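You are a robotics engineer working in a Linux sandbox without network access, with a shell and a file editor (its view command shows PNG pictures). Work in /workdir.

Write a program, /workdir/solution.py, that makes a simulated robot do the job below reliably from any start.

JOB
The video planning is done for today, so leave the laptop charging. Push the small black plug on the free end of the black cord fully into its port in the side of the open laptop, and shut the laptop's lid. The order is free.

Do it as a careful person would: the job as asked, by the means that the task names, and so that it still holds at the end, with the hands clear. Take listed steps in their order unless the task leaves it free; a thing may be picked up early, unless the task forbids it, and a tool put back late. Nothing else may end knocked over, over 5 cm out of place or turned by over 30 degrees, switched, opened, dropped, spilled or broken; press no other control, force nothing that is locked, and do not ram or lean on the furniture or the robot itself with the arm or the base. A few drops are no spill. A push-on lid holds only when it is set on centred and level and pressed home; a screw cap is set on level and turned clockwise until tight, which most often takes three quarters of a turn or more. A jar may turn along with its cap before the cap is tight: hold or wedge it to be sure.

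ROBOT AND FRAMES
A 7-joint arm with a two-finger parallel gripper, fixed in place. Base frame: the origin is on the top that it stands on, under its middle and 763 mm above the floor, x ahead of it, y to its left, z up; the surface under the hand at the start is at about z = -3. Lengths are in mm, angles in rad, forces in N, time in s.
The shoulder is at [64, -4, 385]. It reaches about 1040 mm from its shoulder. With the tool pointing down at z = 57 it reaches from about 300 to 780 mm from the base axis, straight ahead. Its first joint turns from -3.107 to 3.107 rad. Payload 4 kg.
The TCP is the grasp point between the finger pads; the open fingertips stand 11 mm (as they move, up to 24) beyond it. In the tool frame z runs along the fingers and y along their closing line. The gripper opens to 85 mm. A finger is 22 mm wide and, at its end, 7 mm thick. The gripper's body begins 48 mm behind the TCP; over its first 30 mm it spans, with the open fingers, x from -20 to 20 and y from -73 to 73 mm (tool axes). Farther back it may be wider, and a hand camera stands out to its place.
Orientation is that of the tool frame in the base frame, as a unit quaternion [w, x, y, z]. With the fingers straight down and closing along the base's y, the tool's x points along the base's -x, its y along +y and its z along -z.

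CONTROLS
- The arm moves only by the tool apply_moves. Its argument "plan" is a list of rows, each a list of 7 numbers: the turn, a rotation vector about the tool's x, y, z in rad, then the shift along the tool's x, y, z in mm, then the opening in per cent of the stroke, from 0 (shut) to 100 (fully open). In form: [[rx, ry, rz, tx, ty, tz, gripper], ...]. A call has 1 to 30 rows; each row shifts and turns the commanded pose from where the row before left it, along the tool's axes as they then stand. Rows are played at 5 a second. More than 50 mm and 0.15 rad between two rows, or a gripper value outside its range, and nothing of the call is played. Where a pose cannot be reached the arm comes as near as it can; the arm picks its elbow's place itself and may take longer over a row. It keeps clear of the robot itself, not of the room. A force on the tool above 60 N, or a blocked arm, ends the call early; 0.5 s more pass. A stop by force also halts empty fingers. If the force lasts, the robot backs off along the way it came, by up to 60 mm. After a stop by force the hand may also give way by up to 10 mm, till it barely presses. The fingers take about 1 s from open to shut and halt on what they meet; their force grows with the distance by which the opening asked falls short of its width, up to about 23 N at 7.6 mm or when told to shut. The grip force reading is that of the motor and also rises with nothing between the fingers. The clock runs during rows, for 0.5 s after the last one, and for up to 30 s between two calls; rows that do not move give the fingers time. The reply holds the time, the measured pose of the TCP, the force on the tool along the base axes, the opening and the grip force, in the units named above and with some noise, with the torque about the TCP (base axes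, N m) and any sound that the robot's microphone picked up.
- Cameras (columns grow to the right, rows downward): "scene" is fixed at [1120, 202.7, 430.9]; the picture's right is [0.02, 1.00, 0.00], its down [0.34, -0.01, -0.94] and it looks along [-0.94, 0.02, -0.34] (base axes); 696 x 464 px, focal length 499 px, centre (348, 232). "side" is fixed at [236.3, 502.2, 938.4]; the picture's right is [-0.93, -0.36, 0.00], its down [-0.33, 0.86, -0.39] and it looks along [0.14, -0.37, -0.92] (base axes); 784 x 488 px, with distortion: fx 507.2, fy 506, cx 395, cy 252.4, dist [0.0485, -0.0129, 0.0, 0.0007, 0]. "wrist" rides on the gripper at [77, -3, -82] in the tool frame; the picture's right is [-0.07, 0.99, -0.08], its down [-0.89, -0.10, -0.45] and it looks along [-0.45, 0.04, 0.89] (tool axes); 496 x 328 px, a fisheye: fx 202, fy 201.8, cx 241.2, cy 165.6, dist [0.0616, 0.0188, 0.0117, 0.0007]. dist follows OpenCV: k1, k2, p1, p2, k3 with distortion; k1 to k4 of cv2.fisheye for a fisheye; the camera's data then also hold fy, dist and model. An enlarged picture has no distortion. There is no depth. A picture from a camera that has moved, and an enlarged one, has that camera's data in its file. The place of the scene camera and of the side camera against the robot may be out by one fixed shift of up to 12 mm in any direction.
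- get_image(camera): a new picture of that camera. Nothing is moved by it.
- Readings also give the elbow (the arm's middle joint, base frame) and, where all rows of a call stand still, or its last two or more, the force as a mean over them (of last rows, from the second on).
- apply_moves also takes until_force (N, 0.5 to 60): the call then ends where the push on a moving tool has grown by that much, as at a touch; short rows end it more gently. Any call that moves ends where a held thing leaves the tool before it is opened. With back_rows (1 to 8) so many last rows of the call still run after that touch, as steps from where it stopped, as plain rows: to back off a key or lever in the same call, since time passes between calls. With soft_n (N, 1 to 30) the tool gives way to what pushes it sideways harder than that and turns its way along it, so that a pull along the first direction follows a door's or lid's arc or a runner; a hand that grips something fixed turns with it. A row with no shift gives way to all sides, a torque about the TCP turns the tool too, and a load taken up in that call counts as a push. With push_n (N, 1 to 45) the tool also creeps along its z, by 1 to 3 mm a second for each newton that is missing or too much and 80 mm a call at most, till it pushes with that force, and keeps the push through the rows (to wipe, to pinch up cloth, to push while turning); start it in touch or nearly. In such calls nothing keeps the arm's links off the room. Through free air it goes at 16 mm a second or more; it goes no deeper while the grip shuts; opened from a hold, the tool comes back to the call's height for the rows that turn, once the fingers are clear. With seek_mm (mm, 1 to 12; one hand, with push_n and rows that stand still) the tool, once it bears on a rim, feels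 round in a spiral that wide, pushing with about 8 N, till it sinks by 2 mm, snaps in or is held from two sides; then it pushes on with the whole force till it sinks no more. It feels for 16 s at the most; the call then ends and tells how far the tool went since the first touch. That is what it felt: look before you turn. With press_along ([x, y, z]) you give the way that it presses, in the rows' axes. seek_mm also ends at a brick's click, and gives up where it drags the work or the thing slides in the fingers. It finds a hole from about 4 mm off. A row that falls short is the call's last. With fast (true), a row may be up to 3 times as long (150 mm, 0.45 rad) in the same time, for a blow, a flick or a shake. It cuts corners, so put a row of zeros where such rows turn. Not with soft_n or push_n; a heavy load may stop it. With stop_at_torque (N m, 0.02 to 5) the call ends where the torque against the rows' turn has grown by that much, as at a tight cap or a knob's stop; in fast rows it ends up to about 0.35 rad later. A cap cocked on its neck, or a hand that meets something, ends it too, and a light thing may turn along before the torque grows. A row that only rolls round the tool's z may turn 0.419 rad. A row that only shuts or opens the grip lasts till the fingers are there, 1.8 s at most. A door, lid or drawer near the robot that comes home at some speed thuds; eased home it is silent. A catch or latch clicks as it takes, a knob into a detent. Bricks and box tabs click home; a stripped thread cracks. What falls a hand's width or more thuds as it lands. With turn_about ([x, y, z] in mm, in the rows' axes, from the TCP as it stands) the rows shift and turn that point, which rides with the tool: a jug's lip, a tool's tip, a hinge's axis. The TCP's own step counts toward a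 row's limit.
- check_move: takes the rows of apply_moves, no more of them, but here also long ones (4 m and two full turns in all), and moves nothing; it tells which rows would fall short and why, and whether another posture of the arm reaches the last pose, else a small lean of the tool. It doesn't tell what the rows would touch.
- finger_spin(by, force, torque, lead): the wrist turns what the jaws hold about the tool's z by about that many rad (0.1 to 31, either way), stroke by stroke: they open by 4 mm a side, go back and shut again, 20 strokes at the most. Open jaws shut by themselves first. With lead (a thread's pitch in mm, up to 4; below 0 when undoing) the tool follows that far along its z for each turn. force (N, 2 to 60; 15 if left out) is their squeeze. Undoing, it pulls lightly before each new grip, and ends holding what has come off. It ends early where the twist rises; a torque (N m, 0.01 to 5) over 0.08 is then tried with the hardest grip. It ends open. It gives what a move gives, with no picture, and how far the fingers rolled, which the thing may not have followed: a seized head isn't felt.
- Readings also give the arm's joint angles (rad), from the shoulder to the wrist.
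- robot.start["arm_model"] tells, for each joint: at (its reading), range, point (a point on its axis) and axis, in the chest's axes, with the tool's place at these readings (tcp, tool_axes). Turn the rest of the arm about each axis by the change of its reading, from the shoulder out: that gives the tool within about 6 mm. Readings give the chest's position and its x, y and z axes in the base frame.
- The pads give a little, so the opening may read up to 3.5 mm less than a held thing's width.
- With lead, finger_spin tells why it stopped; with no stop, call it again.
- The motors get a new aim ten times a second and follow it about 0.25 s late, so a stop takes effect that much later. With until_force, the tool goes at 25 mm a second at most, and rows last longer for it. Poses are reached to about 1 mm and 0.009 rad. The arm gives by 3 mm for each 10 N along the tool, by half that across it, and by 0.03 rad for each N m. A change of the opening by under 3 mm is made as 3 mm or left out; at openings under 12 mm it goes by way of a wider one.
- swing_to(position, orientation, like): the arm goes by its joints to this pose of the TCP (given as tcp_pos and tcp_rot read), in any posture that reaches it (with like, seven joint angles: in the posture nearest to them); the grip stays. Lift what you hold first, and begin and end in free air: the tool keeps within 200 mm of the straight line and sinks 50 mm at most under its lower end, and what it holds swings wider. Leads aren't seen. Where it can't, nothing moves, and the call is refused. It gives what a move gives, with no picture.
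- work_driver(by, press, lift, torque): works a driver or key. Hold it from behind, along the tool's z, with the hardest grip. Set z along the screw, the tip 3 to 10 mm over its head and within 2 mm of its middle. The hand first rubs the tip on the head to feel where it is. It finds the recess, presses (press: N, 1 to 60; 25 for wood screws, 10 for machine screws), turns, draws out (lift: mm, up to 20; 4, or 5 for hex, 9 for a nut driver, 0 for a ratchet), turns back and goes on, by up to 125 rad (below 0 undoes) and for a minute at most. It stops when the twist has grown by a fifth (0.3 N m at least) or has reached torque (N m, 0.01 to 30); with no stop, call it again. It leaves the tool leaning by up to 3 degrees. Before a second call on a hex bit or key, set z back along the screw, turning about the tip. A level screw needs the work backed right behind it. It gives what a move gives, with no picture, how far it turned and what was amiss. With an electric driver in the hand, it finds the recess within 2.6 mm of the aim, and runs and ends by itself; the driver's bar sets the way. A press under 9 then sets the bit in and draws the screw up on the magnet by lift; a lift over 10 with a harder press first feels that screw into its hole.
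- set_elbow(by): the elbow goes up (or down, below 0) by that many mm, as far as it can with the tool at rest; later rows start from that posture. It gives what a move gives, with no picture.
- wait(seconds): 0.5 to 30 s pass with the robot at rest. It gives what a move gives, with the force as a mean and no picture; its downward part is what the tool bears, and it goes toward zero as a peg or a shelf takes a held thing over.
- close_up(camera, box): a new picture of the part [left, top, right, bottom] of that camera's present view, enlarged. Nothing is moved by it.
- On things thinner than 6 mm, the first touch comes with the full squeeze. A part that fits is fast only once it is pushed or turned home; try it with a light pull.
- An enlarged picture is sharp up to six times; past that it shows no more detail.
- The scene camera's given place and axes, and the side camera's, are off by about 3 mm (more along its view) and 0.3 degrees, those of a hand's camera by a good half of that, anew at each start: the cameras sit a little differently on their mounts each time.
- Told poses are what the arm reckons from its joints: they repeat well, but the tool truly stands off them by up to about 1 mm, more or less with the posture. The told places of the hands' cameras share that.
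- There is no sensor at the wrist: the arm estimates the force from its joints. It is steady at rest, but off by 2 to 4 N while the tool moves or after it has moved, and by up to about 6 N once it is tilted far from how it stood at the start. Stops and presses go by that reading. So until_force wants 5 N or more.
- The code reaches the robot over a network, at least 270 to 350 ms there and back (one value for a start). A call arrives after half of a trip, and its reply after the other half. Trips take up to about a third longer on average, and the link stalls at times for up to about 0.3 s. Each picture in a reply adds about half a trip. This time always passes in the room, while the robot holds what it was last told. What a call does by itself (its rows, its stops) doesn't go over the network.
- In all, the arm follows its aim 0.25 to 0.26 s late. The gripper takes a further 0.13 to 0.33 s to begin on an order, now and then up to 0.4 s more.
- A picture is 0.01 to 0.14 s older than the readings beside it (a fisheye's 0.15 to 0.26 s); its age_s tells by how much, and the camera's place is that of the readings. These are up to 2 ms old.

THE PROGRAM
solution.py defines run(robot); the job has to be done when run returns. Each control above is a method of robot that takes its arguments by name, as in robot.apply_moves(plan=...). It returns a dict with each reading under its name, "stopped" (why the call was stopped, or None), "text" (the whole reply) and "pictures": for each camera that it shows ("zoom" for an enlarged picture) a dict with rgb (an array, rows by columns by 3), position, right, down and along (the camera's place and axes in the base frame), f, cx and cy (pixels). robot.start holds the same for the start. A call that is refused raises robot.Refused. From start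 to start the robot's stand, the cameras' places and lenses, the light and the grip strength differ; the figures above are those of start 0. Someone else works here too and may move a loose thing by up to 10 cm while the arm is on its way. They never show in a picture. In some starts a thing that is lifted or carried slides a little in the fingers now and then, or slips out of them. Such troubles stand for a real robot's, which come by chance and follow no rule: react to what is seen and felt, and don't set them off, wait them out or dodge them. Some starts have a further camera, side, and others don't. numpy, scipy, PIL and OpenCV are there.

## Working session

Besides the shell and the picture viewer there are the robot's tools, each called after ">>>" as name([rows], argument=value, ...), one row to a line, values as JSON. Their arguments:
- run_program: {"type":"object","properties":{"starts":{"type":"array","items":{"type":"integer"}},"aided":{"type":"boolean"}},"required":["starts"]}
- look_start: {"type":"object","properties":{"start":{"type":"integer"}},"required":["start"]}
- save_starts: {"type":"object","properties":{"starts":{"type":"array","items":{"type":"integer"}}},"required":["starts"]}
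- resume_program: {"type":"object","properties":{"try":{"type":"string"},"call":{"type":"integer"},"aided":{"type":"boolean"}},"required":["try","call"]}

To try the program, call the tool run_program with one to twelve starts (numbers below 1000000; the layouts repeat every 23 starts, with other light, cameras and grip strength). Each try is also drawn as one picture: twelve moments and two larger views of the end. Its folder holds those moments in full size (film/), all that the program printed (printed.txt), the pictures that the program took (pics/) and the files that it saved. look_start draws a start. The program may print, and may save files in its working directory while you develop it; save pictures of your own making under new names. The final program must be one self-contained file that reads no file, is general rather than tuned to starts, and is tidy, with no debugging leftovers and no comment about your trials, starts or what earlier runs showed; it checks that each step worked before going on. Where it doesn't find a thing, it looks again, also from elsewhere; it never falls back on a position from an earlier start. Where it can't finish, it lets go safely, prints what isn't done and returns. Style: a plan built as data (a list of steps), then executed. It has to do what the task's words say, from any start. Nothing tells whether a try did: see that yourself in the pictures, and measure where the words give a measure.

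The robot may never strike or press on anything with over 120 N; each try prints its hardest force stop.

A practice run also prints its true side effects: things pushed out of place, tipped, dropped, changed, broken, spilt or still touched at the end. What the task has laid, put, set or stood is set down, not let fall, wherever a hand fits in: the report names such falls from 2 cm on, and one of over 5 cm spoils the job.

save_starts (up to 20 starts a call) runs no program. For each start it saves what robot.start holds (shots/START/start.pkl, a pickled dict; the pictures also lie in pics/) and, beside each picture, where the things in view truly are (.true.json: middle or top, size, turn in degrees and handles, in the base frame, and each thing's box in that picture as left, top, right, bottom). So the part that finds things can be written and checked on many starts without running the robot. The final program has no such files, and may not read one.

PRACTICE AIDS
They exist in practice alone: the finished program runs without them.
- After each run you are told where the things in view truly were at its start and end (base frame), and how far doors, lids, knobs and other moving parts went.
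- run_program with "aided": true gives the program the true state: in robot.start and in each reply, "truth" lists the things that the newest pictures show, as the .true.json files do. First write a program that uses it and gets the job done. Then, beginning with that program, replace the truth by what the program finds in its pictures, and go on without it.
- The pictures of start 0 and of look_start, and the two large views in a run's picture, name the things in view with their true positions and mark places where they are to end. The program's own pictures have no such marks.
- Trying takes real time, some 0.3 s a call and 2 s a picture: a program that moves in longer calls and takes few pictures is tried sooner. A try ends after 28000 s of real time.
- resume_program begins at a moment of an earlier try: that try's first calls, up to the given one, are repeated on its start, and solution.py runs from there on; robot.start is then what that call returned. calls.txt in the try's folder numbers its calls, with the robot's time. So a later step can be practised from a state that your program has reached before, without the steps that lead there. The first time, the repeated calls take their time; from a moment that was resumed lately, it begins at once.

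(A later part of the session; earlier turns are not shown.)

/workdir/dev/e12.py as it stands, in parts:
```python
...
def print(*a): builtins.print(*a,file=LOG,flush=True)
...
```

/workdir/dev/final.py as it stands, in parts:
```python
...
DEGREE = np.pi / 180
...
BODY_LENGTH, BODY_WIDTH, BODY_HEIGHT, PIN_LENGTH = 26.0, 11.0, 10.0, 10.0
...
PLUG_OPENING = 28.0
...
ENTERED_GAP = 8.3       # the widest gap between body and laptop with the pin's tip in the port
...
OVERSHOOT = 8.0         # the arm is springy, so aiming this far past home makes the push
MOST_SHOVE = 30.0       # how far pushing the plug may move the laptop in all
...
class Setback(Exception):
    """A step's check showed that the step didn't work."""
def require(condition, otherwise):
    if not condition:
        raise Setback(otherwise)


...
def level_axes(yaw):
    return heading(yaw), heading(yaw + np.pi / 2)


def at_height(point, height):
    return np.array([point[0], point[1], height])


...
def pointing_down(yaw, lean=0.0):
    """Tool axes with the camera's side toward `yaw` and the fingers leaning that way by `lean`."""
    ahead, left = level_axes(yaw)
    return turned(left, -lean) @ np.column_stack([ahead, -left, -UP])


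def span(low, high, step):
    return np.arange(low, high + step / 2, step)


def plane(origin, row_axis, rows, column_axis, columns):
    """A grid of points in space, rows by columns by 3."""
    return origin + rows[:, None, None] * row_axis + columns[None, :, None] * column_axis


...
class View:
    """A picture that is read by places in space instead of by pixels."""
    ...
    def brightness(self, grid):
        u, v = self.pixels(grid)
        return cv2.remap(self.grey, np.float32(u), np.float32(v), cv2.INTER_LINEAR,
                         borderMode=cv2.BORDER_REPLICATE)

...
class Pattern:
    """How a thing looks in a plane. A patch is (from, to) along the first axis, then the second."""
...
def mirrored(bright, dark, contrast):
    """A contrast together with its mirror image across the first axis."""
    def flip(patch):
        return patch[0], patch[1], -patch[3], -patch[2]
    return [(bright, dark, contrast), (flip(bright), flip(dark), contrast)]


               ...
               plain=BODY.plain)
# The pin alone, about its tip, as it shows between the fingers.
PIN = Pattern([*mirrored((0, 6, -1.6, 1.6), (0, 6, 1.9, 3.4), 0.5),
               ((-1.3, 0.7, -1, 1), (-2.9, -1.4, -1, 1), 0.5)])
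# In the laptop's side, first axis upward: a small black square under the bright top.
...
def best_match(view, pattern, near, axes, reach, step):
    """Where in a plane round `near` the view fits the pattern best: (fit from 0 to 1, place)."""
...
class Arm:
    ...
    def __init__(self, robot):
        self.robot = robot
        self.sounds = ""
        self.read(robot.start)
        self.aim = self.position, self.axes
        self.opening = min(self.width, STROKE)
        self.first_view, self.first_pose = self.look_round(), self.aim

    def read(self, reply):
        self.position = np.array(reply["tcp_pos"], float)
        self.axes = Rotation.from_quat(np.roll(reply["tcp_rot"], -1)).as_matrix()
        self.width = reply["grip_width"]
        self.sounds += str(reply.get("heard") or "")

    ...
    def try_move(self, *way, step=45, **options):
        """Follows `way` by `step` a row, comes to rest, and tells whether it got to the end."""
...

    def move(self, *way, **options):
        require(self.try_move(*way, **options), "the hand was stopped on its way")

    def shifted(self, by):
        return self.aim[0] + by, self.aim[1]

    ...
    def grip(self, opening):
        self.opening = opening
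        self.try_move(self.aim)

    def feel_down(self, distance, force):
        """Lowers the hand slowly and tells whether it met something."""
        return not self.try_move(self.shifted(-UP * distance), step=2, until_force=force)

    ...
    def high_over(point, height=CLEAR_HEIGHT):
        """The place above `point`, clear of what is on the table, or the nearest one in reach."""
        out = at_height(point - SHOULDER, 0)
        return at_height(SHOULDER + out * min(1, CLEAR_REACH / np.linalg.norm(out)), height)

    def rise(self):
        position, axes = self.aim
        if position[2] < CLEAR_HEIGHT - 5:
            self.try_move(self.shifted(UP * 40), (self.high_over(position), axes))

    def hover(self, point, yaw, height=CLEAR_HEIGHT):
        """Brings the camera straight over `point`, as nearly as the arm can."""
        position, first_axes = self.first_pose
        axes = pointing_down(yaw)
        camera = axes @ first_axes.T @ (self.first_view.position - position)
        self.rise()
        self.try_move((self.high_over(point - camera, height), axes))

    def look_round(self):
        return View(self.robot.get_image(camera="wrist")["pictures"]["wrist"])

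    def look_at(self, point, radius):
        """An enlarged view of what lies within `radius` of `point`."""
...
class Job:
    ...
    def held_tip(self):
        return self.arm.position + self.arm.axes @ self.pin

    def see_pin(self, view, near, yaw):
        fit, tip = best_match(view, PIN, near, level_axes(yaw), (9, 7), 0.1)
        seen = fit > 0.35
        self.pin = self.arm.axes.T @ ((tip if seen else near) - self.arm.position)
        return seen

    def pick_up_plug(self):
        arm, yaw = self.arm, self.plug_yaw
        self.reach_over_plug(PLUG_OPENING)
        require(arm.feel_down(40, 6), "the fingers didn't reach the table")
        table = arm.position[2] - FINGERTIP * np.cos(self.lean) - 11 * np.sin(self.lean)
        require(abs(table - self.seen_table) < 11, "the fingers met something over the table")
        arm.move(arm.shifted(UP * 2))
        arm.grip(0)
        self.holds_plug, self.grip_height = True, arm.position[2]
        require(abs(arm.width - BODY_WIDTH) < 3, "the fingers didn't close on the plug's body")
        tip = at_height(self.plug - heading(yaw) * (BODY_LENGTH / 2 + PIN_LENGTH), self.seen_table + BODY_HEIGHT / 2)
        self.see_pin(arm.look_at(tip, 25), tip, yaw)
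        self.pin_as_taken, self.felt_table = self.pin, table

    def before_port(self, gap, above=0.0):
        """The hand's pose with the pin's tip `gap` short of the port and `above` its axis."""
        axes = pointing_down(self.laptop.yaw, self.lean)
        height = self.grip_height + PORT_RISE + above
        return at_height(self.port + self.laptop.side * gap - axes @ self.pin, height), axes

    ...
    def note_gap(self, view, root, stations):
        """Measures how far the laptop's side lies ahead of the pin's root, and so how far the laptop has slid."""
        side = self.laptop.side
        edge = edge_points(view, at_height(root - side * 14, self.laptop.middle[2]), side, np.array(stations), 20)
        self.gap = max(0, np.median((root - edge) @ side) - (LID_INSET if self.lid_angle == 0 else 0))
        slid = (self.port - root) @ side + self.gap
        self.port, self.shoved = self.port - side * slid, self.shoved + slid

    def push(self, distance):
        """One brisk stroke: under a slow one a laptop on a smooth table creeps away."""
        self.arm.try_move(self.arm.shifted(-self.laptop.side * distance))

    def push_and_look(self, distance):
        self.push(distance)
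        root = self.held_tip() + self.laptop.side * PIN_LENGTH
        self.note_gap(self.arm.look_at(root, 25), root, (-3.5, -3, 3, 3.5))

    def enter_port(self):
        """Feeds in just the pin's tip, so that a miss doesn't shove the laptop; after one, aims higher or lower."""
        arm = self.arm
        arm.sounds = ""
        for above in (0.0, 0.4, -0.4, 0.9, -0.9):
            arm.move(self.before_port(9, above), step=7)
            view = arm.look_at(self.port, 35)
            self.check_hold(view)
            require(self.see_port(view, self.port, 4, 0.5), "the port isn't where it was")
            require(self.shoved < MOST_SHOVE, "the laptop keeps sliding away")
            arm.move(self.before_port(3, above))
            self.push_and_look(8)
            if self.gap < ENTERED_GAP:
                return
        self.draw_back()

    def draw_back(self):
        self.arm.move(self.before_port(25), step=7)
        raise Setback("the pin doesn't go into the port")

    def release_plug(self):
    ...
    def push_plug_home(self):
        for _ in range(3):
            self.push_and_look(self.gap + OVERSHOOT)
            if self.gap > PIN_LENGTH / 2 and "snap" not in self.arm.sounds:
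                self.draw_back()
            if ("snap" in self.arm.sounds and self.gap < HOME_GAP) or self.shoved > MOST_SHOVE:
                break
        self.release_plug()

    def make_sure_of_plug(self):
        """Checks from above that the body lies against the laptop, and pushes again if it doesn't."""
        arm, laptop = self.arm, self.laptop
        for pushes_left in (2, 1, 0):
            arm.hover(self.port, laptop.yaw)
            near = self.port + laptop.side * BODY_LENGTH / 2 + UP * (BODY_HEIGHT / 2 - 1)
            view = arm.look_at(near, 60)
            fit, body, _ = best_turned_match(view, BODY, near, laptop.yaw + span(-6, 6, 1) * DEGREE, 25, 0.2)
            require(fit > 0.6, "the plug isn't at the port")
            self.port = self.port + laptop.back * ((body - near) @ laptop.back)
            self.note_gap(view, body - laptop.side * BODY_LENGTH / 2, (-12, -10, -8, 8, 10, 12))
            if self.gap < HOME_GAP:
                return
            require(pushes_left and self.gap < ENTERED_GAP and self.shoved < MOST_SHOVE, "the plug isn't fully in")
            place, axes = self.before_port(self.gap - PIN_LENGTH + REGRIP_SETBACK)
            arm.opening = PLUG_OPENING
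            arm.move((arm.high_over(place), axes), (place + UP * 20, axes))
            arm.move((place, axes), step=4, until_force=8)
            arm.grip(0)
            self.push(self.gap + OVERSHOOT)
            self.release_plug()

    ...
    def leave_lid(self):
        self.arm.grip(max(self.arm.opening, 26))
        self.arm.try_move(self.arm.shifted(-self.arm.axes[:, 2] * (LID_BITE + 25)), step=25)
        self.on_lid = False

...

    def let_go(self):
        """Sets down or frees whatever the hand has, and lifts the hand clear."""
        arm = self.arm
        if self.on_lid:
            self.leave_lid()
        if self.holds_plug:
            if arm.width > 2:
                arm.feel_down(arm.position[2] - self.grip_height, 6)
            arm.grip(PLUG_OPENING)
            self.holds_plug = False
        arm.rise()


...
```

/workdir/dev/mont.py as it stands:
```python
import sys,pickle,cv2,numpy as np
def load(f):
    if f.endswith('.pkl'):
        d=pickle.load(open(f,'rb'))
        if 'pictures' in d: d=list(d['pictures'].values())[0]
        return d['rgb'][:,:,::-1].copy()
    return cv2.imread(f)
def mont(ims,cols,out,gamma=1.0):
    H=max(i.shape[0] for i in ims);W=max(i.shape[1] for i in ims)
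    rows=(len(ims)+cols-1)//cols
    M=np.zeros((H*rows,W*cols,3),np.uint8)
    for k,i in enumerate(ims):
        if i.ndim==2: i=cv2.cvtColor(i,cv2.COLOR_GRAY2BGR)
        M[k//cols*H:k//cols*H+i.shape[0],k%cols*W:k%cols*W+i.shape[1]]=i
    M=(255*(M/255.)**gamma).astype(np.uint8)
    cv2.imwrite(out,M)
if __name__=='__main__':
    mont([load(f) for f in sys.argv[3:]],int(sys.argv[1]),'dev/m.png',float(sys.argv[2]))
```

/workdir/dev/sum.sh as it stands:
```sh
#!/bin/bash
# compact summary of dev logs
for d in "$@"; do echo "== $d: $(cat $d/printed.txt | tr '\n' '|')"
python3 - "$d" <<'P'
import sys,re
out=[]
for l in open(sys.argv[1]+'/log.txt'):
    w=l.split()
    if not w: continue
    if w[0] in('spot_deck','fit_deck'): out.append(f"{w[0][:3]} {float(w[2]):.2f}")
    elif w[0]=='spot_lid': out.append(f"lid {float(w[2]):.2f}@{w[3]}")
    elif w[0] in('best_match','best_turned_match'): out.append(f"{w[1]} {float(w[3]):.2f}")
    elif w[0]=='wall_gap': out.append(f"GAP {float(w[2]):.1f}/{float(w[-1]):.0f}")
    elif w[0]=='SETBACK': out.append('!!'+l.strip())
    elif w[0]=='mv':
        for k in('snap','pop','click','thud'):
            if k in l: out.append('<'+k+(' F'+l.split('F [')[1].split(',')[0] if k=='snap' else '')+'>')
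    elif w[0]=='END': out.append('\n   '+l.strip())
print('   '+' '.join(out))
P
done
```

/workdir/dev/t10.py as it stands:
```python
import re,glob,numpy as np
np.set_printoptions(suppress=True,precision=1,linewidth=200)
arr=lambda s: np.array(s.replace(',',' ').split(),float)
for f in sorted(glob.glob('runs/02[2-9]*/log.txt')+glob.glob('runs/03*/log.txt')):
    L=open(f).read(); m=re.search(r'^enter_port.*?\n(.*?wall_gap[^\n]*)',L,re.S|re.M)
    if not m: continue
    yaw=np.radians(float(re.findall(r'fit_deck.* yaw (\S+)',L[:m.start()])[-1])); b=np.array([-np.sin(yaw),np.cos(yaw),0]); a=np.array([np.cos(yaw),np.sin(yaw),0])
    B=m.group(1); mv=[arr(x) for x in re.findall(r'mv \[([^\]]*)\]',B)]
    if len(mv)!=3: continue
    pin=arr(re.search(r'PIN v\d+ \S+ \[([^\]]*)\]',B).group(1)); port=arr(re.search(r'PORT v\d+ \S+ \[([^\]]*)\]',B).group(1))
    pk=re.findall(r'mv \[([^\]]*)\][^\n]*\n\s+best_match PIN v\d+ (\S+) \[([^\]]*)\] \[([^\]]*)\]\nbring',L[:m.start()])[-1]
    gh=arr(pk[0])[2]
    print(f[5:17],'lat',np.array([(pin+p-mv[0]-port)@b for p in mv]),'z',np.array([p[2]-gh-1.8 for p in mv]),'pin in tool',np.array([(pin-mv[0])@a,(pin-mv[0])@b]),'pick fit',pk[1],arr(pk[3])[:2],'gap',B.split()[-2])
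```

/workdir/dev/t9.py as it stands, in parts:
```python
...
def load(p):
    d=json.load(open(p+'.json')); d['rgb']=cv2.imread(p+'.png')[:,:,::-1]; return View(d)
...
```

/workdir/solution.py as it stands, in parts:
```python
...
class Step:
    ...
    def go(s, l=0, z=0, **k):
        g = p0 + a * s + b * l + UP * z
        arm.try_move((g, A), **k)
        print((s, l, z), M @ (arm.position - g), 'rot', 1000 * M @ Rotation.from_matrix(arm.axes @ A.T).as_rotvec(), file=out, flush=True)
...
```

```bash
cd /workdir && cp dev/final.py solution.py && cp dev/final.py dev/final_v2.py
cat > dev/t11.py <<'E'
import sys,re,glob,pickle,os; sys.path.insert(0,'dev')
from final import *
import final
np.set_printoptions(suppress=True,precision=2,linewidth=200)
arr=lambda s: np.array(s.replace(',',' ').split(),float)
S=[]
for f in sorted(glob.glob('runs/02[2-9]*/log.txt')+glob.glob('runs/03*/log.txt')):
    step=None
    for l in open(f):
        if not l.startswith(' '): step=l.split()[0]
        if m:=re.search(r'fit_deck.* yaw (\S+)',l): ly=float(m[1])*DEGREE
        if m:=re.search(r'PLUG v\d+ \S+ \[[^\]]*\] (\S+)',l): py=float(m[1])
        if m:=re.search(r'PIN v(\d+) (\S+) \[([^\]]*)\] \[([^\]]*)\]',l):
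            S.append((f[5:17],step,View(pickle.load(open(os.path.dirname(f)+f'/v{m[1]}.pkl','rb'))['pictures']['zoom']),arr(m[3])-arr(m[4]),py if step=='pick_up_plug' else ly))
OLD=Pattern([*mirrored((0, 6, -1.6, 1.6), (0, 6, 1.9, 3.4), 0.5),((-1.3, 0.7, -1, 1), (-2.9, -1.4, -1, 1), 0.5)])
NEW=Pattern([*OLD.contrasts,((3,7,-1,1),(10,14,-3,3),0.5)])
def two(v,P,near,yaw):
    a,b=level_axes(yaw); f,p=best_match(v,P,near,(a,b),(9,7),0.1)
    r=max(best_match(v,P,at_height(p+b*s*6.5+a*((near-p)@a),near[2]),(a,b),(9,3.5),0.1)[0] for s in (-1,1))
    return f,r,np.array([(p-near)@a,(p-near)@b])
R=[]
for name,step,v,near,yaw in S:
    o=two(v,OLD,near,yaw); n=two(v,NEW,near,yaw); R.append([o[0],o[1],n[0],n[1]])
    if o[0]-o[1]<0.25 or n[0]-n[1]<0.3 or np.abs(o[2]-n[2]).max()>0.25: print(name,step,'old %.2f %.2f'%o[:2],o[2],'new %.2f %.2f'%n[:2],n[2])
R=np.array(R); print(len(R),np.percentile(R,[0,10,50,90,100],axis=0))
E
python3 dev/t11.py
```

```text
022_start10/ pick_up_plug old 0.76 0.76 [-1. -1.] new 0.80 0.68 [-1. -1.]
022_start10/ bring_plug_to_port old 0.96 0.72 [ 0.1 -0. ] new 0.97 0.52 [ 0.2 -0. ]
022_start10/ bring_plug_to_port old 0.97 0.73 [-0.4  0.4] new 0.97 0.56 [-0.4  0.4]
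023_start109 pick_up_plug old 0.85 0.75 [-1.3  0.4] new 0.86 0.64 [-1.3  0.4]
023_start111 pick_up_plug old 0.71 0.77 [-2.5  1.6] new 0.76 0.64 [-2.5  1.6]
023_start111 bring_plug_to_port old 0.96 0.71 [0.3 0.3] new 0.96 0.48 [0.3 0.3]
023_start113 pick_up_plug old 0.97 0.75 [ 0.7 -0.8] new 0.98 0.61 [ 0.7 -0.8]
023_start120 pick_up_plug old 0.46 0.55 [-1.3  0.9] new 0.55 0.42 [-1.3  1. ]
023_start120 pick_up_plug old 0.91 0.66 [-3.4  1. ] new 0.92 0.52 [-3.4  1. ]
023_start122 pick_up_plug old 0.96 0.74 [-4.6 -0.4] new 0.96 0.52 [-4.7 -0.4]
023_start123 pick_up_plug old 0.72 0.52 [-0.8  0.2] new 0.76 0.44 [-0.8  0.2]
024_start113 None old 0.86 0.79 [ 0.1 -2.9] new 0.86 0.73 [-0.3 -2.9]
026_start10/ pick_up_plug old 0.77 0.75 [-1.4 -0.8] new 0.80 0.68 [-1.4 -0.8]
026_start10/ pick_up_plug old 0.64 0.75 [-1.6 -0.8] new 0.70 0.66 [-1.6 -0.8]
026_start10/ bring_plug_to_port old 0.96 0.73 [ 0.7 -0.1] new 0.96 0.51 [ 0.8 -0.1]
026_start10/ enter_port old 0.97 0.74 [-0.2  0.4] new 0.97 0.56 [-0.2  0.4]
026_start114 pick_up_plug old 0.90 0.62 [0.9 1.9] new 0.92 0.63 [0.9 1.9]
026_start114 pick_up_plug old 0.81 0.61 [1.3 2. ] new 0.84 0.54 [1.2 2. ]
026_start114 pick_up_plug old 0.78 0.60 [1.1 1.9] new 0.81 0.52 [1.1 1.9]
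026_start114 pick_up_plug old 0.73 0.55 [1.3 2.1] new 0.77 0.49 [1.3 2.1]
027_start114 pick_up_plug old 0.46 0.72 [0.3 2.3] new 0.48 0.55 [0.2 2.3]
027_start114 bring_plug_to_port old 0.69 0.53 [ 0.2 -0.2] new 0.66 0.43 [-0.  -0.2]
027_start114 enter_port old 0.47 0.56 [-0.7 -0.2] new 0.47 0.46 [-0.7 -0.2]
028_start114 pick_up_plug old 0.50 0.66 [1.6 2.3] new 0.51 0.53 [1.4 2.3]
028_start114 bring_plug_to_port old 0.71 0.60 [-0.3 -0. ] new 0.68 0.43 [-0.6 -0. ]
028_start114 enter_port old 0.48 0.54 [-0.4  0.7] new 0.48 0.43 [-0.4  0.7]
028_start114 enter_port old 0.51 0.58 [ 0.2 -0.3] new 0.50 0.43 [ 0.2 -0.4]
028_start114 enter_port old 0.49 0.58 [-0.8 -0.2] new 0.49 0.43 [-0.8 -0.3]
028_start114 pick_up_plug old 0.43 0.73 [2.4 2.4] new 0.44 0.54 [2.2 2.4]
028_start114 bring_plug_to_port old 0.71 0.64 [-0.5 -0.5] new 0.69 0.48 [-0.8 -0.5]
028_start114 enter_port old 0.42 0.64 [-2.5  0.1] new 0.43 0.50 [-2.5  0. ]
028_start114 pick_up_plug old 0.49 0.68 [1.7 2. ] new 0.50 0.52 [1.4 2. ]
028_start114 bring_plug_to_port old 0.76 0.61 [0.1 0. ] new 0.74 0.48 [-0.2  0. ]
028_start114 enter_port old 0.51 0.57 [-0.9 -0.4] new 0.51 0.47 [-0.9 -0.4]
028_start114 enter_port old 0.52 0.60 [-0.6  0.3] new 0.51 0.49 [-0.6  0.3]
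028_start114 pick_up_plug old 0.47 0.70 [0.5 1.8] new 0.48 0.52 [0.2 1.8]
028_start114 bring_plug_to_port old 0.73 0.58 [-0.2 -0.3] new 0.71 0.45 [-0.4 -0.3]
028_start114 enter_port old 0.47 0.57 [-0.9 -0.1] new 0.47 0.44 [-0.9 -0.2]
028_start114 enter_port old 0.49 0.58 [-1.  0.] new 0.49 0.44 [-1.  -0.1]
028_start114 pick_up_plug old 0.46 0.62 [2.1 1.1] new 0.48 0.52 [1.9 1.1]
028_start114 bring_plug_to_port old 0.73 0.60 [-0.   0.3] new 0.71 0.47 [-0.2  0.3]
028_start114 enter_port old 0.51 0.58 [-1.2 -0.3] new 0.50 0.48 [-1.2 -0.3]
028_start114 enter_port old 0.51 0.59 [0. 0.] new 0.51 0.46 [ 0.  -0.1]
028_start114 pick_up_plug old 0.57 0.63 [1.5 1.7] new 0.57 0.52 [1.3 1.8]
028_start114 bring_plug_to_port old 0.76 0.59 [-0.3 -0. ] new 0.74 0.48 [-0.5 -0. ]
028_start114 enter_port old 0.54 0.58 [-1. -0.] new 0.53 0.47 [-1. -0.]
031_start310 pick_up_plug old 0.73 0.69 [0.4 7. ] new 0.73 0.67 [-1.9 -0.9]
031_start310 pick_up_plug old 0.71 0.74 [-1.  -0.3] new 0.75 0.67 [-1.  -0.3]
144 [[0.42 0.18 0.43 0.13]
 [0.51 0.38 0.51 0.38]
 [0.96 0.62 0.96 0.48]
 [0.98 0.72 0.98 0.56]
 [0.99 0.79 0.99 0.73]]
```

```bash
cd /workdir && sed -n '1,/^OLD/p' dev/t11.py > dev/t12.py && cat >> dev/t12.py <<'E'
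import mont
ims=[];seen=set()
for name,step,v,near,yaw in S:
    if step=='pick_up_plug' and name not in seen and name[:12] in ('022_start10/','023_start109','023_start111','023_start120','023_start123','031_start310','023_start122','023_start119'):
        seen.add(name); a,b=level_axes(yaw)
        g=v.brightness(plane(near,a,span(-14,26,0.1),b,span(-12,12,0.1)))
        im=cv2.cvtColor(np.uint8(255*(g/255)**0.6),cv2.COLOR_GRAY2BGR); im[::4,120]=(0,0,255); im[140,::4]=(0,0,255); cv2.putText(im,name,(2,14),0,0.5,(0,255,0)); ims.append(im)
mont.mont(ims,8,'dev/m.png')
E
python3 dev/t12.py
```

```text
(no output)
```

View /workdir/dev/m.png

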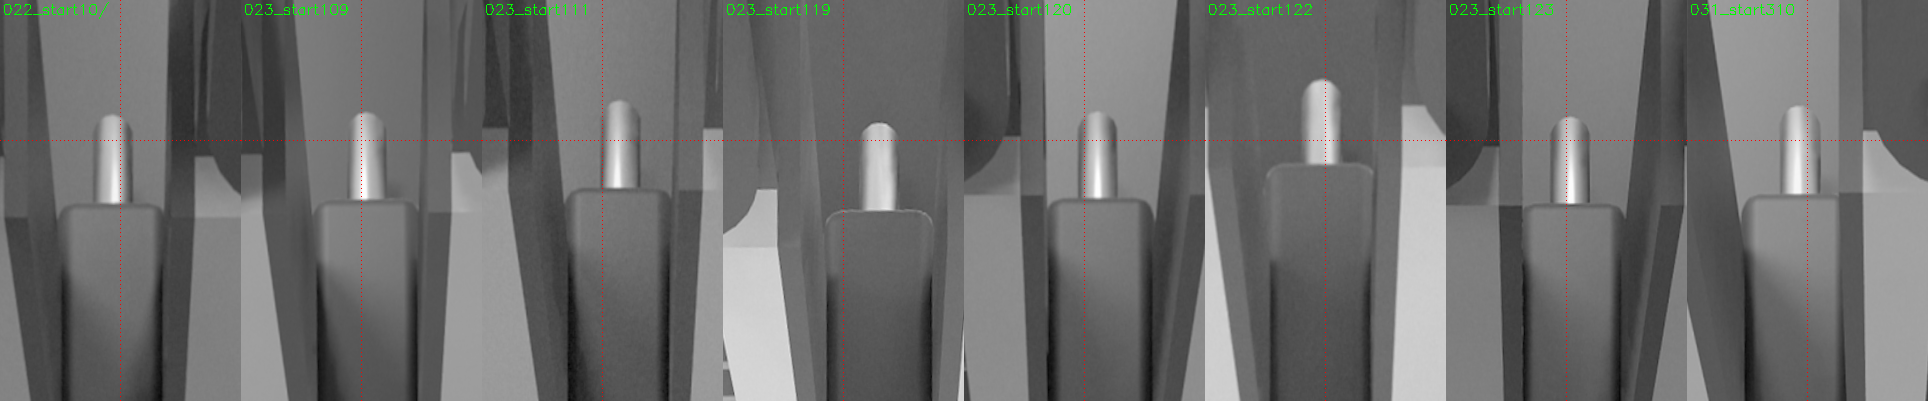

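```bash
cd /workdir && sed -i 's/^NEW=.*/NEW=Pattern([*OLD.contrasts,*mirrored((4,7.5,-0.8,0.8),(4,7.5,1.6,2.8),0.5),((5,7.5,-0.8,0.8),(8.6,10.4,-1.6,1.6),0.5)])/' dev/t11.py && python3 dev/t11.py | awk '!/start114/ || NR%6==0'
```

```text
022_start10/ pick_up_plug old 0.76 0.76 [-1. -1.] new 0.84 0.32 [-1.1 -1. ]
022_start10/ bring_plug_to_port old 0.96 0.72 [ 0.1 -0. ] new 0.96 0.26 [0. 0.]
022_start10/ bring_plug_to_port old 0.97 0.73 [-0.4  0.4] new 0.97 0.32 [-0.6  0.4]
022_start13/ bring_plug_to_port old 0.98 0.65 [0.  0.2] new 0.98 0.32 [-0.4  0.3]
023_start109 pick_up_plug old 0.85 0.75 [-1.3  0.4] new 0.89 0.46 [-1.5  0.4]
023_start109 bring_plug_to_port old 0.98 0.69 [-0.1 -0.1] new 0.98 0.28 [-0.4 -0.1]
023_start111 pick_up_plug old 0.71 0.77 [-2.5  1.6] new 0.81 0.47 [-2.6  1.6]
023_start111 bring_plug_to_port old 0.96 0.71 [0.3 0.3] new 0.96 0.29 [0.2 0.2]
023_start113 pick_up_plug old 0.97 0.75 [ 0.7 -0.8] new 0.98 0.36 [ 0.5 -0.8]
023_start120 pick_up_plug old 0.46 0.55 [-1.3  0.9] new 0.64 0.35 [-1.4  1.1]
023_start120 pick_up_plug old 0.91 0.66 [-3.4  1. ] new 0.94 0.29 [-3.5  1. ]
023_start121 bring_plug_to_port old 0.96 0.60 [ 0.7 -0.1] new 0.96 0.25 [ 0.4 -0.1]
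023_start121 bring_plug_to_port old 0.97 0.61 [-0.5  0.1] new 0.97 0.28 [-0.8 -0. ]
023_start122 pick_up_plug old 0.96 0.74 [-4.6 -0.4] new 0.96 0.32 [-5.  -0.4]
023_start122 bring_plug_to_port old 0.96 0.70 [ 0.1 -0.3] new 0.95 0.40 [-0.3 -0.3]
023_start122 bring_plug_to_port old 0.96 0.71 [0.  0.2] new 0.96 0.40 [-0.6  0.2]
023_start123 pick_up_plug old 0.72 0.52 [-0.8  0.2] new 0.82 0.35 [-1.   0.2]
023_start123 bring_plug_to_port old 0.98 0.69 [ 0.2 -0.2] new 0.98 0.31 [-0.1 -0.2]
024_start113 None old 0.86 0.79 [ 0.1 -2.9] new 0.79 0.18 [-0.3 -3.4]
025_start1/l enter_port old 0.98 0.46 [ 0.5 -0.3] new 0.98 0.26 [ 0.1 -0.3]
025_start117 enter_port old 0.99 0.66 [ 0.4 -0.1] new 0.98 0.33 [ 0.1 -0.1]
025_start117 enter_port old 0.99 0.67 [-0.1 -0.2] new 0.98 0.31 [-0.4 -0.2]
025_start117 enter_port old 0.99 0.65 [-1.6 -0.1] new 0.99 0.25 [-1.3 -0.1]
026_start10/ pick_up_plug old 0.77 0.75 [-1.4 -0.8] new 0.85 0.36 [-1.5 -0.8]
026_start10/ pick_up_plug old 0.64 0.75 [-1.6 -0.8] new 0.77 0.37 [-1.7 -0.8]
026_start10/ bring_plug_to_port old 0.96 0.73 [ 0.7 -0.1] new 0.96 0.27 [ 0.6 -0.1]
026_start10/ enter_port old 0.97 0.74 [-0.2  0.4] new 0.97 0.32 [-0.3  0.4]
026_start114 pick_up_plug old 0.86 0.60 [0.6 1.8] new 0.81 0.21 [-0.1  1.8]
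026_start114 pick_up_plug old 0.73 0.55 [1.3 2.1] new 0.70 0.23 [0.4 2.2]
028_start114 pick_up_plug old 0.82 0.55 [0.5 1.7] new 0.81 0.26 [-0.1  1.7]
028_start114 pick_up_plug old 0.43 0.73 [2.4 2.4] new 0.19 0.34 [1.4 2.3]
028_start114 enter_port old 0.52 0.60 [-0.6  0.3] new 0.27 0.19 [-1.3  0.1]
028_start114 bring_plug_to_port old 0.73 0.60 [-0.   0.3] new 0.50 0.40 [-3.9  0.3]
031_start310 pick_up_plug old 0.73 0.69 [0.4 7. ] new 0.79 0.46 [-2.  -0.9]
031_start310 pick_up_plug old 0.71 0.74 [-1.  -0.3] new 0.80 0.47 [-1.1 -0.3]
144 [[0.42 0.18 0.13 0.13]
 [0.51 0.38 0.31 0.22]
 [0.96 0.62 0.96 0.31]
 [0.98 0.72 0.98 0.39]
 [0.99 0.79 0.99 0.51]]
```

```bash
cd /workdir && python3 - <<'E'
p='dev/final.py'; s=open(p).read()
def rep(a,b):
    global s
    assert s.count(a)==1,(s.count(a),a); s=s.replace(a,b)
rep('''# The pin alone, about its tip, as it shows between the fingers.
PIN = Pattern([*mirrored((0, 6, -1.6, 1.6), (0, 6, 1.9, 3.4), 0.5),
               ((-1.3, 0.7, -1, 1), (-2.9, -1.4, -1, 1), 0.5)])''',
'''# The pin as it shows between the fingers, about its tip: a bright streak that ends at the body.
PIN = Pattern([*mirrored((0, 6, -1.6, 1.6), (0, 6, 1.9, 3.4), 0.5),
               *mirrored((4, 7.5, -0.8, 0.8), (4, 7.5, 1.6, 2.8), 0.5),
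               ((-1.3, 0.7, -1, 1), (-2.9, -1.4, -1, 1), 0.5),
               ((4.6, 7, -0.8, 0.8), (8.6, 10.4, -1.6, 1.6), 0.5)])''')
rep('''level_axes(yaw), (9, 7), 0.1)
        seen = fit > 0.35''','''level_axes(yaw), (9, 6), 0.1)
        seen = fit > 0.5''')
rep('''    def move(self, *way, **options):
        require(self.try_move(*way, **options), "the hand was stopped on its way")
''','''    def move(self, *way, **options):
        """A move that ends free. As rows are relative, each such arrival is used to correct the aim's drift."""
        require(self.try_move(*way, **options), "the hand was stopped on its way")
        self.aim = self.shifted(np.clip(self.position - self.aim[0], -1.5, 1.5) / 2)
''')
rep('''        self.first_view, self.first_pose = self.look_round(), self.aim
''','''        self.first_view, self.first_pose = self.look_round(), self.aim
        self.camera = self.axes.T @ (self.first_view.position - self.position)
''')
rep('''        position, first_axes = self.first_pose
        axes = pointing_down(yaw)
        camera = axes @ first_axes.T @ (self.first_view.position - position)
        self.rise()
        self.try_move((self.high_over(point - camera, height), axes))
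''','''        axes = pointing_down(yaw)
        self.rise()
        self.try_move((self.high_over(point - axes @ self.camera, height), axes))
''')
rep('''    def push_and_look(self, distance):
        self.push(distance)
        root = self.held_tip() + self.laptop.side * PIN_LENGTH
        self.note_gap(self.arm.look_at(root, 25), root, (-3.5, -3, 3, 3.5))
''','''    def push_and_look(self, distance):
        """Pushes, then measures the gap on that side of the pin where no finger is in the camera's way."""
        self.push(distance)
        root = self.held_tip() + self.laptop.side * PIN_LENGTH
        self.note_gap(self.arm.look_at(root, 25), root, np.copysign(span(3, 5, 0.5), self.arm.camera[1]))
''')
rep('''            if self.gap < ENTERED_GAP:
                return
        self.draw_back()

    def draw_back(self):
        self.arm.move(self.before_port(25), step=7)
        raise Setback("the pin doesn't go into the port")
''','''            if self.gap < ENTERED_GAP:
                return
        raise Setback("the pin doesn't go into the port")
''')
rep('''            if self.gap > PIN_LENGTH / 2 and "snap" not in self.arm.sounds:
                self.draw_back()
''','''            require(self.gap < PIN_LENGTH / 2 or "snap" in self.arm.sounds, "the pin jams in the port")
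''')
rep('''            require(pushes_left and self.gap < ENTERED_GAP and self.shoved < MOST_SHOVE, "the plug isn't fully in")
''','''            require(pushes_left and self.gap < 2 * PIN_LENGTH and self.shoved < MOST_SHOVE, "the plug isn't fully in")
''')
rep('''            arm.grip(0)
            self.push(self.gap + OVERSHOOT)
''','''            arm.grip(0)
            self.holds_plug = True
            require(self.gap < ENTERED_GAP, "the plug has come out of the port")
            self.push(self.gap + OVERSHOOT)
''')
rep('''    def let_go(self):
        """Sets down or frees whatever the hand has, and lifts the hand clear."""
        arm = self.arm
        if self.on_lid:
            self.leave_lid()
        if self.holds_plug:
            if arm.width > 2:
                arm.feel_down(arm.position[2] - self.grip_height, 6)
            arm.grip(PLUG_OPENING)
            self.holds_plug = False
        arm.rise()
''','''    # Letting go.

    def set_plug_down(self):
        """Lays the plug on the table, far enough from the port to leave that in view."""
        arm = self.arm
        if arm.width > 2:
            if self.pin is not None and np.linalg.norm(self.held_tip() - self.port) < 15:
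                arm.try_move(self.before_port(20), step=7)
            arm.feel_down(arm.position[2] - self.grip_height, 6)
        arm.grip(PLUG_OPENING)
        self.holds_plug = False

    def let_go(self):
        """Sets down or frees whatever the hand has, and lifts the hand clear."""
        if self.on_lid:
            self.leave_lid()
        if self.holds_plug:
            self.set_plug_down()
        self.arm.rise()
''')
open(p,'w').write(s)
E
sed -i 's/^NEW=.*/NEW=PIN/' dev/t11.py && python3 dev/t11.py | grep -v start114 | tail -22; cat dev/h1.py
```

```text
023_start113 pick_up_plug old 0.97 0.75 [ 0.7 -0.8] new 0.98 0.35 [ 0.6 -0.8]
023_start120 pick_up_plug old 0.46 0.55 [-1.3  0.9] new 0.64 0.34 [-1.4  1.1]
023_start120 pick_up_plug old 0.91 0.66 [-3.4  1. ] new 0.94 0.28 [-3.5  1. ]
023_start122 pick_up_plug old 0.96 0.74 [-4.6 -0.4] new 0.96 0.31 [-4.9 -0.4]
023_start122 bring_plug_to_port old 0.96 0.70 [ 0.1 -0.3] new 0.95 0.40 [-0.3 -0.3]
023_start122 bring_plug_to_port old 0.96 0.71 [0.  0.2] new 0.96 0.40 [-0.5  0.2]
023_start123 pick_up_plug old 0.72 0.52 [-0.8  0.2] new 0.82 0.35 [-0.9  0.2]
024_start113 None old 0.86 0.79 [ 0.1 -2.9] new 0.80 0.18 [-0.2 -3.4]
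025_start1/l enter_port old 0.98 0.46 [ 0.5 -0.3] new 0.98 0.27 [ 0.1 -0.3]
025_start117 enter_port old 0.99 0.66 [ 0.4 -0.1] new 0.98 0.33 [ 0.1 -0.1]
025_start117 enter_port old 0.99 0.65 [-1.6 -0.1] new 0.99 0.26 [-1.3 -0.1]
026_start10/ pick_up_plug old 0.77 0.75 [-1.4 -0.8] new 0.85 0.34 [-1.4 -0.8]
026_start10/ pick_up_plug old 0.64 0.75 [-1.6 -0.8] new 0.78 0.38 [-1.7 -0.8]
026_start10/ bring_plug_to_port old 0.96 0.73 [ 0.7 -0.1] new 0.96 0.27 [ 0.6 -0.1]
026_start10/ enter_port old 0.97 0.74 [-0.2  0.4] new 0.97 0.31 [-0.3  0.4]
031_start310 pick_up_plug old 0.73 0.69 [0.4 7. ] new 0.79 0.47 [-2.  -0.9]
031_start310 pick_up_plug old 0.71 0.74 [-1.  -0.3] new 0.81 0.47 [-1.1 -0.3]
144 [[0.42 0.18 0.14 0.14]
 [0.51 0.38 0.33 0.21]
 [0.96 0.62 0.96 0.31]
 [0.98 0.72 0.98 0.39]
 [0.99 0.79 0.99 0.49]]

SEEN = Counter()
def HOOK(name, job):
    SEEN[name] += 1; n = SEEN[name]; arm = job.arm
    global PORT_RISE
    if name == 'find_laptop' and n == 1:
        for l in LOOKOUTS[::-1]:
            try:
                arm.swing(np.array(l, float), pointing_down(0)); spot_deck(arm.look_round(), at_height(l, DECK_HEIGHT) - 40 * heading(0))
            except Exception as e: log('  SETBACK lookout', l, repr(e))
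    if name == 'pick_up_plug' and n == 1: job.plug = job.plug + np.array([10., 35, 0])
    if name == 'bring_plug_to_port' and n == 1:
        arm.move(arm.shifted(UP * 17)); arm.grip(28); arm.grip(0); arm.aim = (arm.aim[0], arm.aim[1])
    if name == 'bring_plug_to_port' and n == 2: job.port = job.port + np.array([20., -40, 0])
    if name == 'enter_port' and n == 1: PORT_RISE = 3.4
    if name == 'enter_port' and n == 2: PORT_RISE = 1.2
    if name == 'bring_lid_upright' and n == 1: job.lid_angle -= 14 * DEGREE
```

```bash
cd /workdir && cat > dev/h3.py <<'E'

SEEN = Counter()
def HOOK(name, job):
    SEEN[name] += 1; n = SEEN[name]; arm = job.arm
    if name == 'push_plug_home' and n == 1: raise Setback('injected')
    if name == 'make_sure_of_plug' and n == 1:
        arm.grip(0); arm.try_move(arm.shifted(job.laptop.side * 10.5), step=3); arm.grip(28)
E
cat dev/final.py dev/wrap.py dev/h3.py > solution.py
```

```text
(no output)
```

>>> run_program(starts=[310,117], aided=true)

```text
start 310: the program ran to its end; ended at 250 s after 150 calls; force stops 0; side effects: none; picture: runs/033_start310/film.png
truly, at the start (base frame, mm): charging plug middle [623.0, 295.0, 4.0], turned 127.0 degrees; laptop lid middle [351.0, 399.0, 97.0], turned to 121.2 degrees (shut 0.0, open 127.0); full stop key middle [436.0, 261.0, 11.0], slid to -0.0 (shut 0.0, open 1.0); comma key middle [418.0, 259.0, 11.0], slid to -0.0 (shut 0.0, open 1.0); delete key middle [444.0, 244.0, 11.0], slid to -0.0 (shut 0.0, open 1.0); slash key middle [455.0, 264.0, 11.0], slid to -0.0 (shut 0.0, open 1.0); l key middle [425.0, 278.0, 11.0], slid to -0.0 (shut 0.0, open 1.0); semicolon key middle [443.0, 281.0, 11.0], slid to -0.0 (shut 0.0, open 1.0); right alt key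 middle [422.0, 241.0, 11.0], slid to -0.0 (shut 0.0, open 1.0); left arrow key middle [462.0, 246.0, 11.0], slid to -0.0 (shut 0.0, open 1.0); k key middle [406.0, 276.0, 11.0], slid to -0.0 (shut 0.0, open 1.0); quote key middle [462.0, 283.0, 11.0], slid to -0.0 (shut 0.0, open 1.0); m key middle [399.0, 256.0, 11.0], slid to -0.0 (shut 0.0, open 1.0); p key middle [436.0, 299.0, 11.0], slid to -0.0 (shut 0.0, open 1.0); o key middle [417.0, 296.0, 11.0], slid to -0.0 (shut 0.0, open 1.0); left bracket key middle [455.0, 301.0, 11.0], slid to -0.0 (shut 0.0, open 1.0)
truly, at the end (base frame, mm): charging plug middle [519.0, 315.0, 6.0], turned 98.0 degrees; laptop lid middle [363.0, 234.0, 15.0], turned to -0.0 degrees (shut 0.0, open 127.0); p key middle [427.0, 296.0, 11.0], slid to -0.0 (shut 0.0, open 1.0); left bracket key middle [446.0, 298.0, 11.0], slid to -0.0 (shut 0.0, open 1.0); minus key middle [434.0, 315.0, 11.0], slid to -0.0 (shut 0.0, open 1.0); semicolon key middle [434.0, 278.0, 11.0], slid to -0.0 (shut 0.0, open 1.0); zero key middle [415.0, 313.0, 11.0], slid to -0.0 (shut 0.0, open 1.0); o key middle [408.0, 293.0, 11.0], slid to -0.0 (shut 0.0, open 1.0); quote key middle [453.0, 281.0, 11.0], slid to -0.0 (shut 0.0, open 1.0); equals key middle [453.0, 318.0, 11.0], slid to -0.0 (shut 0.0, open 1.0); l key middle [415.0, 276.0, 11.0], slid to -0.0 (shut 0.0, open 1.0); mute key middle [422.0, 328.0, 11.0], slid to -0.0 (shut 0.0, open 1.0); right bracket key middle [464.0, 301.0, 11.0], slid to -0.0 (shut 0.0, open 1.0); volume down key middle [441.0, 331.0, 11.0], slid to -0.0 (shut 0.0, open 1.0); nine key middle [396.0, 310.0, 11.0], slid to -0.0 (shut 0.0, open 1.0); slash key middle [446.0, 261.0, 11.0], slid to -0.0 (shut 0.0, open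 1.0)
truly, parts that move: laptop lid turns from 0 (shut) to 127 (open) degrees: 121.2 at the start, -0 to 122.5 on the way, -0 at the end; full stop key slides from 0 (shut) to 1 (open) mm: -0 at the start, -0 to -0 on the way, -0 at the end; comma key slides from 0 (shut) to 1 (open) mm: -0 at the start, -0 to -0 on the way, -0 at the end; delete key slides from 0 (shut) to 1 (open) mm: -0 at the start, -0 to -0 on the way, -0 at the end; slash key slides from 0 (shut) to 1 (open) mm: -0 at the start, -0 to -0 on the way, -0 at the end; l key slides from 0 (shut) to 1 (open) mm: -0 at the start, -0 to -0 on the way, -0 at the end; semicolon key slides from 0 (shut) to 1 (open) mm: -0 at the start, -0 to -0 on the way, -0 at the end; right alt key slides from 0 (shut) to 1 (open) mm: -0 at the start, -0 to -0 on the way, -0 at the end
push_plug_home: injected
make_sure_of_plug: the plug has come out of the port
The plug is home and the lid is shut.

start 117: the program ran to its end; ended at 233 s after 150 calls; force stops 0; side effects: none; picture: runs/033_start117/film.png
truly, at the start (base frame, mm): charging plug middle [575.0, 319.0, -4.0], turned 87.0 degrees; laptop lid middle [308.0, 437.0, 82.0], turned to 127.4 degrees (shut 0.0, open 127.0); u key middle [321.0, 317.0, 3.0], slid to -0.0 (shut 0.0, open 1.0); eight key middle [331.0, 336.0, 3.0], slid to -0.0 (shut 0.0, open 1.0); seven key middle [312.0, 336.0, 3.0], slid to -0.0 (shut 0.0, open 1.0); eject key middle [321.0, 350.0, 3.0], slid to -0.0 (shut 0.0, open 1.0); i key middle [340.0, 317.0, 3.0], slid to -0.0 (shut 0.0, open 1.0); y key middle [302.0, 317.0, 3.0], slid to -0.0 (shut 0.0, open 1.0); play key middle [340.0, 350.0, 3.0], slid to -0.0 (shut 0.0, open 1.0); backup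 key middle [302.0, 350.0, 3.0], slid to -0.0 (shut 0.0, open 1.0); nine key middle [350.0, 335.0, 3.0], slid to -0.0 (shut 0.0, open 1.0); six key middle [293.0, 336.0, 3.0], slid to -0.0 (shut 0.0, open 1.0); j key middle [326.0, 299.0, 3.0], slid to -0.0 (shut 0.0, open 1.0); h key middle [307.0, 299.0, 3.0], slid to -0.0 (shut 0.0, open 1.0); k key middle [345.0, 299.0, 3.0], slid to -0.0 (shut 0.0, open 1.0); o key middle [359.0, 317.0, 3.0], slid to -0.0 (shut 0.0, open 1.0)
truly, at the end (base frame, mm): charging plug middle [463.0, 320.0, -2.0], turned 89.0 degrees; laptop lid middle [298.0, 261.0, 7.0], turned to -0.0 degrees (shut 0.0, open 127.0); p key middle [370.0, 314.0, 3.0], slid to -0.0 (shut 0.0, open 1.0); zero key middle [360.0, 332.0, 3.0], slid to -0.0 (shut 0.0, open 1.0); minus key middle [379.0, 332.0, 3.0], slid to -0.0 (shut 0.0, open 1.0); o key middle [351.0, 314.0, 3.0], slid to -0.0 (shut 0.0, open 1.0); mute key middle [370.0, 346.0, 3.0], slid to -0.0 (shut 0.0, open 1.0); left bracket key middle [389.0, 314.0, 3.0], slid to -0.0 (shut 0.0, open 1.0); nine key middle [341.0, 333.0, 3.0], slid to -0.0 (shut 0.0, open 1.0); mark key middle [351.0, 347.0, 3.0], slid to -0.0 (shut 0.0, open 1.0); semicolon key middle [374.0, 295.0, 3.0], slid to -0.0 (shut 0.0, open 1.0); l key middle [355.0, 296.0, 3.0], slid to -0.0 (shut 0.0, open 1.0); volume down key middle [389.0, 346.0, 3.0], slid to -0.0 (shut 0.0, open 1.0); equals key middle [398.0, 332.0, 3.0], slid to -0.0 (shut 0.0, open 1.0); i key middle [332.0, 314.0, 3.0], slid to -0.0 (shut 0.0, open 1.0); quote key middle [393.0, 295.0, 3.0], slid to -0.0 (shut 0.0, open 1.0)
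truly, parts that move: laptop lid turns from 0 (shut) to 127 (open) degrees: 127.4 at the start, -0 to 127.4 on the way, -0 at the end; u key slides from 0 (shut) to 1 (open) mm: -0 at the start, -0 to -0 on the way, -0 at the end; eight key slides from 0 (shut) to 1 (open) mm: -0 at the start, -0 to -0 on the way, -0 at the end; seven key slides from 0 (shut) to 1 (open) mm: -0 at the start, -0 to -0 on the way, -0 at the end; eject key slides from 0 (shut) to 1 (open) mm: -0 at the start, -0 to -0 on the way, -0 at the end; i key slides from 0 (shut) to 1 (open) mm: -0 at the start, -0 to -0 on the way, -0 at the end; y key slides from 0 (shut) to 1 (open) mm: -0 at the start, -0 to -0 on the way, -0 at the end; play key slides from 0 (shut) to 1 (open) mm: -0 at the start, -0 to -0 on the way, -0 at the end
push_plug_home: injected
make_sure_of_plug: the plug has come out of the port
The plug is home and the lid is shut.
```

```bash
cd /workdir && cp dev/final.py solution.py; bash dev/sum.sh runs/033_*; python3 dev/t10.py | tail -2
```

```text
== runs/033_start117: push_plug_home: injected|make_sure_of_plug: the plug has come out of the port|The plug is home and the lid is shut.|
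   spo 1.00 fit 1.00 PORT 0.96 PLUG 0.94 PLUG 0.98 PIN 0.97 PORT 0.98 PIN 0.98 PIN 0.98 PORT 0.96 GAP 6.2/1 !!SETBACK Setback('injected') spo 1.00 fit 1.00 PORT 0.97 PLUG 0.95 PLUG 0.98 PIN 0.97 PORT 0.98 PIN 0.97 PIN 0.98 PORT 0.92 GAP 6.0/2 <snap F7.2> GAP 0.0/6 <pop> BODY 0.98 GAP 11.6/2 !!SETBACK Setback('the plug has come out of the port') spo 1.00 fit 1.00 PORT 0.96 PLUG 0.95 PLUG 0.98 PIN 0.97 PORT 0.98 PIN 0.98 PIN 0.98 PORT 0.94 GAP 6.2/3 <snap F3.7> GAP 0.0/10 BODY 0.98 GAP 0.5/9 spo 0.99 fit 1.00 lid 0.81@2.238 <click> BODY 0.98 GAP 0.4/6 
   END 232.5 piv [299.0, 367.0, 2.0] lid -0.0 (-0.000) plug [463.0, 320.0, -2.0] -1.0 tilt 90 seat -0.5
== runs/033_start310: push_plug_home: injected|make_sure_of_plug: the plug has come out of the port|The plug is home and the lid is shut.|
   spo 0.91 fit 1.00 PORT 0.98 PLUG 0.84 PLUG 0.96 PIN 0.78 PORT 0.97 PIN 0.96 PIN 0.97 PORT 0.97 GAP 6.0/1 !!SETBACK Setback('injected') spo 0.92 fit 1.00 PORT 0.98 PLUG 0.97 PLUG 0.98 PIN 0.94 PORT 0.97 PIN 0.94 PIN 0.96 PORT 0.92 GAP 6.6/2 <snap F9.1> GAP 0.0/6 <pop> BODY 0.98 GAP 9.9/7 !!SETBACK Setback('the plug has come out of the port') spo 0.91 fit 1.00 PORT 0.98 PLUG 0.98 PLUG 0.98 PIN 0.95 PORT 0.97 PIN 0.95 PIN 0.97 PORT 0.98 GAP 6.2/8 <snap F6.2> GAP 0.0/14 BODY 0.98 GAP 0.4/14 spo 0.92 fit 1.00 lid 0.84@2.151 <click> BODY 0.98 GAP 0.2/14 
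   END 249.5 piv [349.0, 338.0, 10.0] lid -0.0 (-0.000) plug [519.0, 315.0, 6.0] 8.0 tilt 90 seat 0.6
033_start117 lat [ 0.5 -0.4  0. ] z [ 0.2 -0.1 -0.3] pin in tool [-28.3  -0. ] pick fit 0.973 [-1.1  0.5] gap 6.200
033_start310 lat [-0.1  0.6 -0.4] z [ 1.2 -0.2 -0.1] pin in tool [-28.4  -0.8] pick fit 0.776 [ 0.5 -0.8] gap 6.000
```

```bash
cd /workdir; cat dev/final.py dev/wrap.py > solution.py
```

```text
(no output)
```

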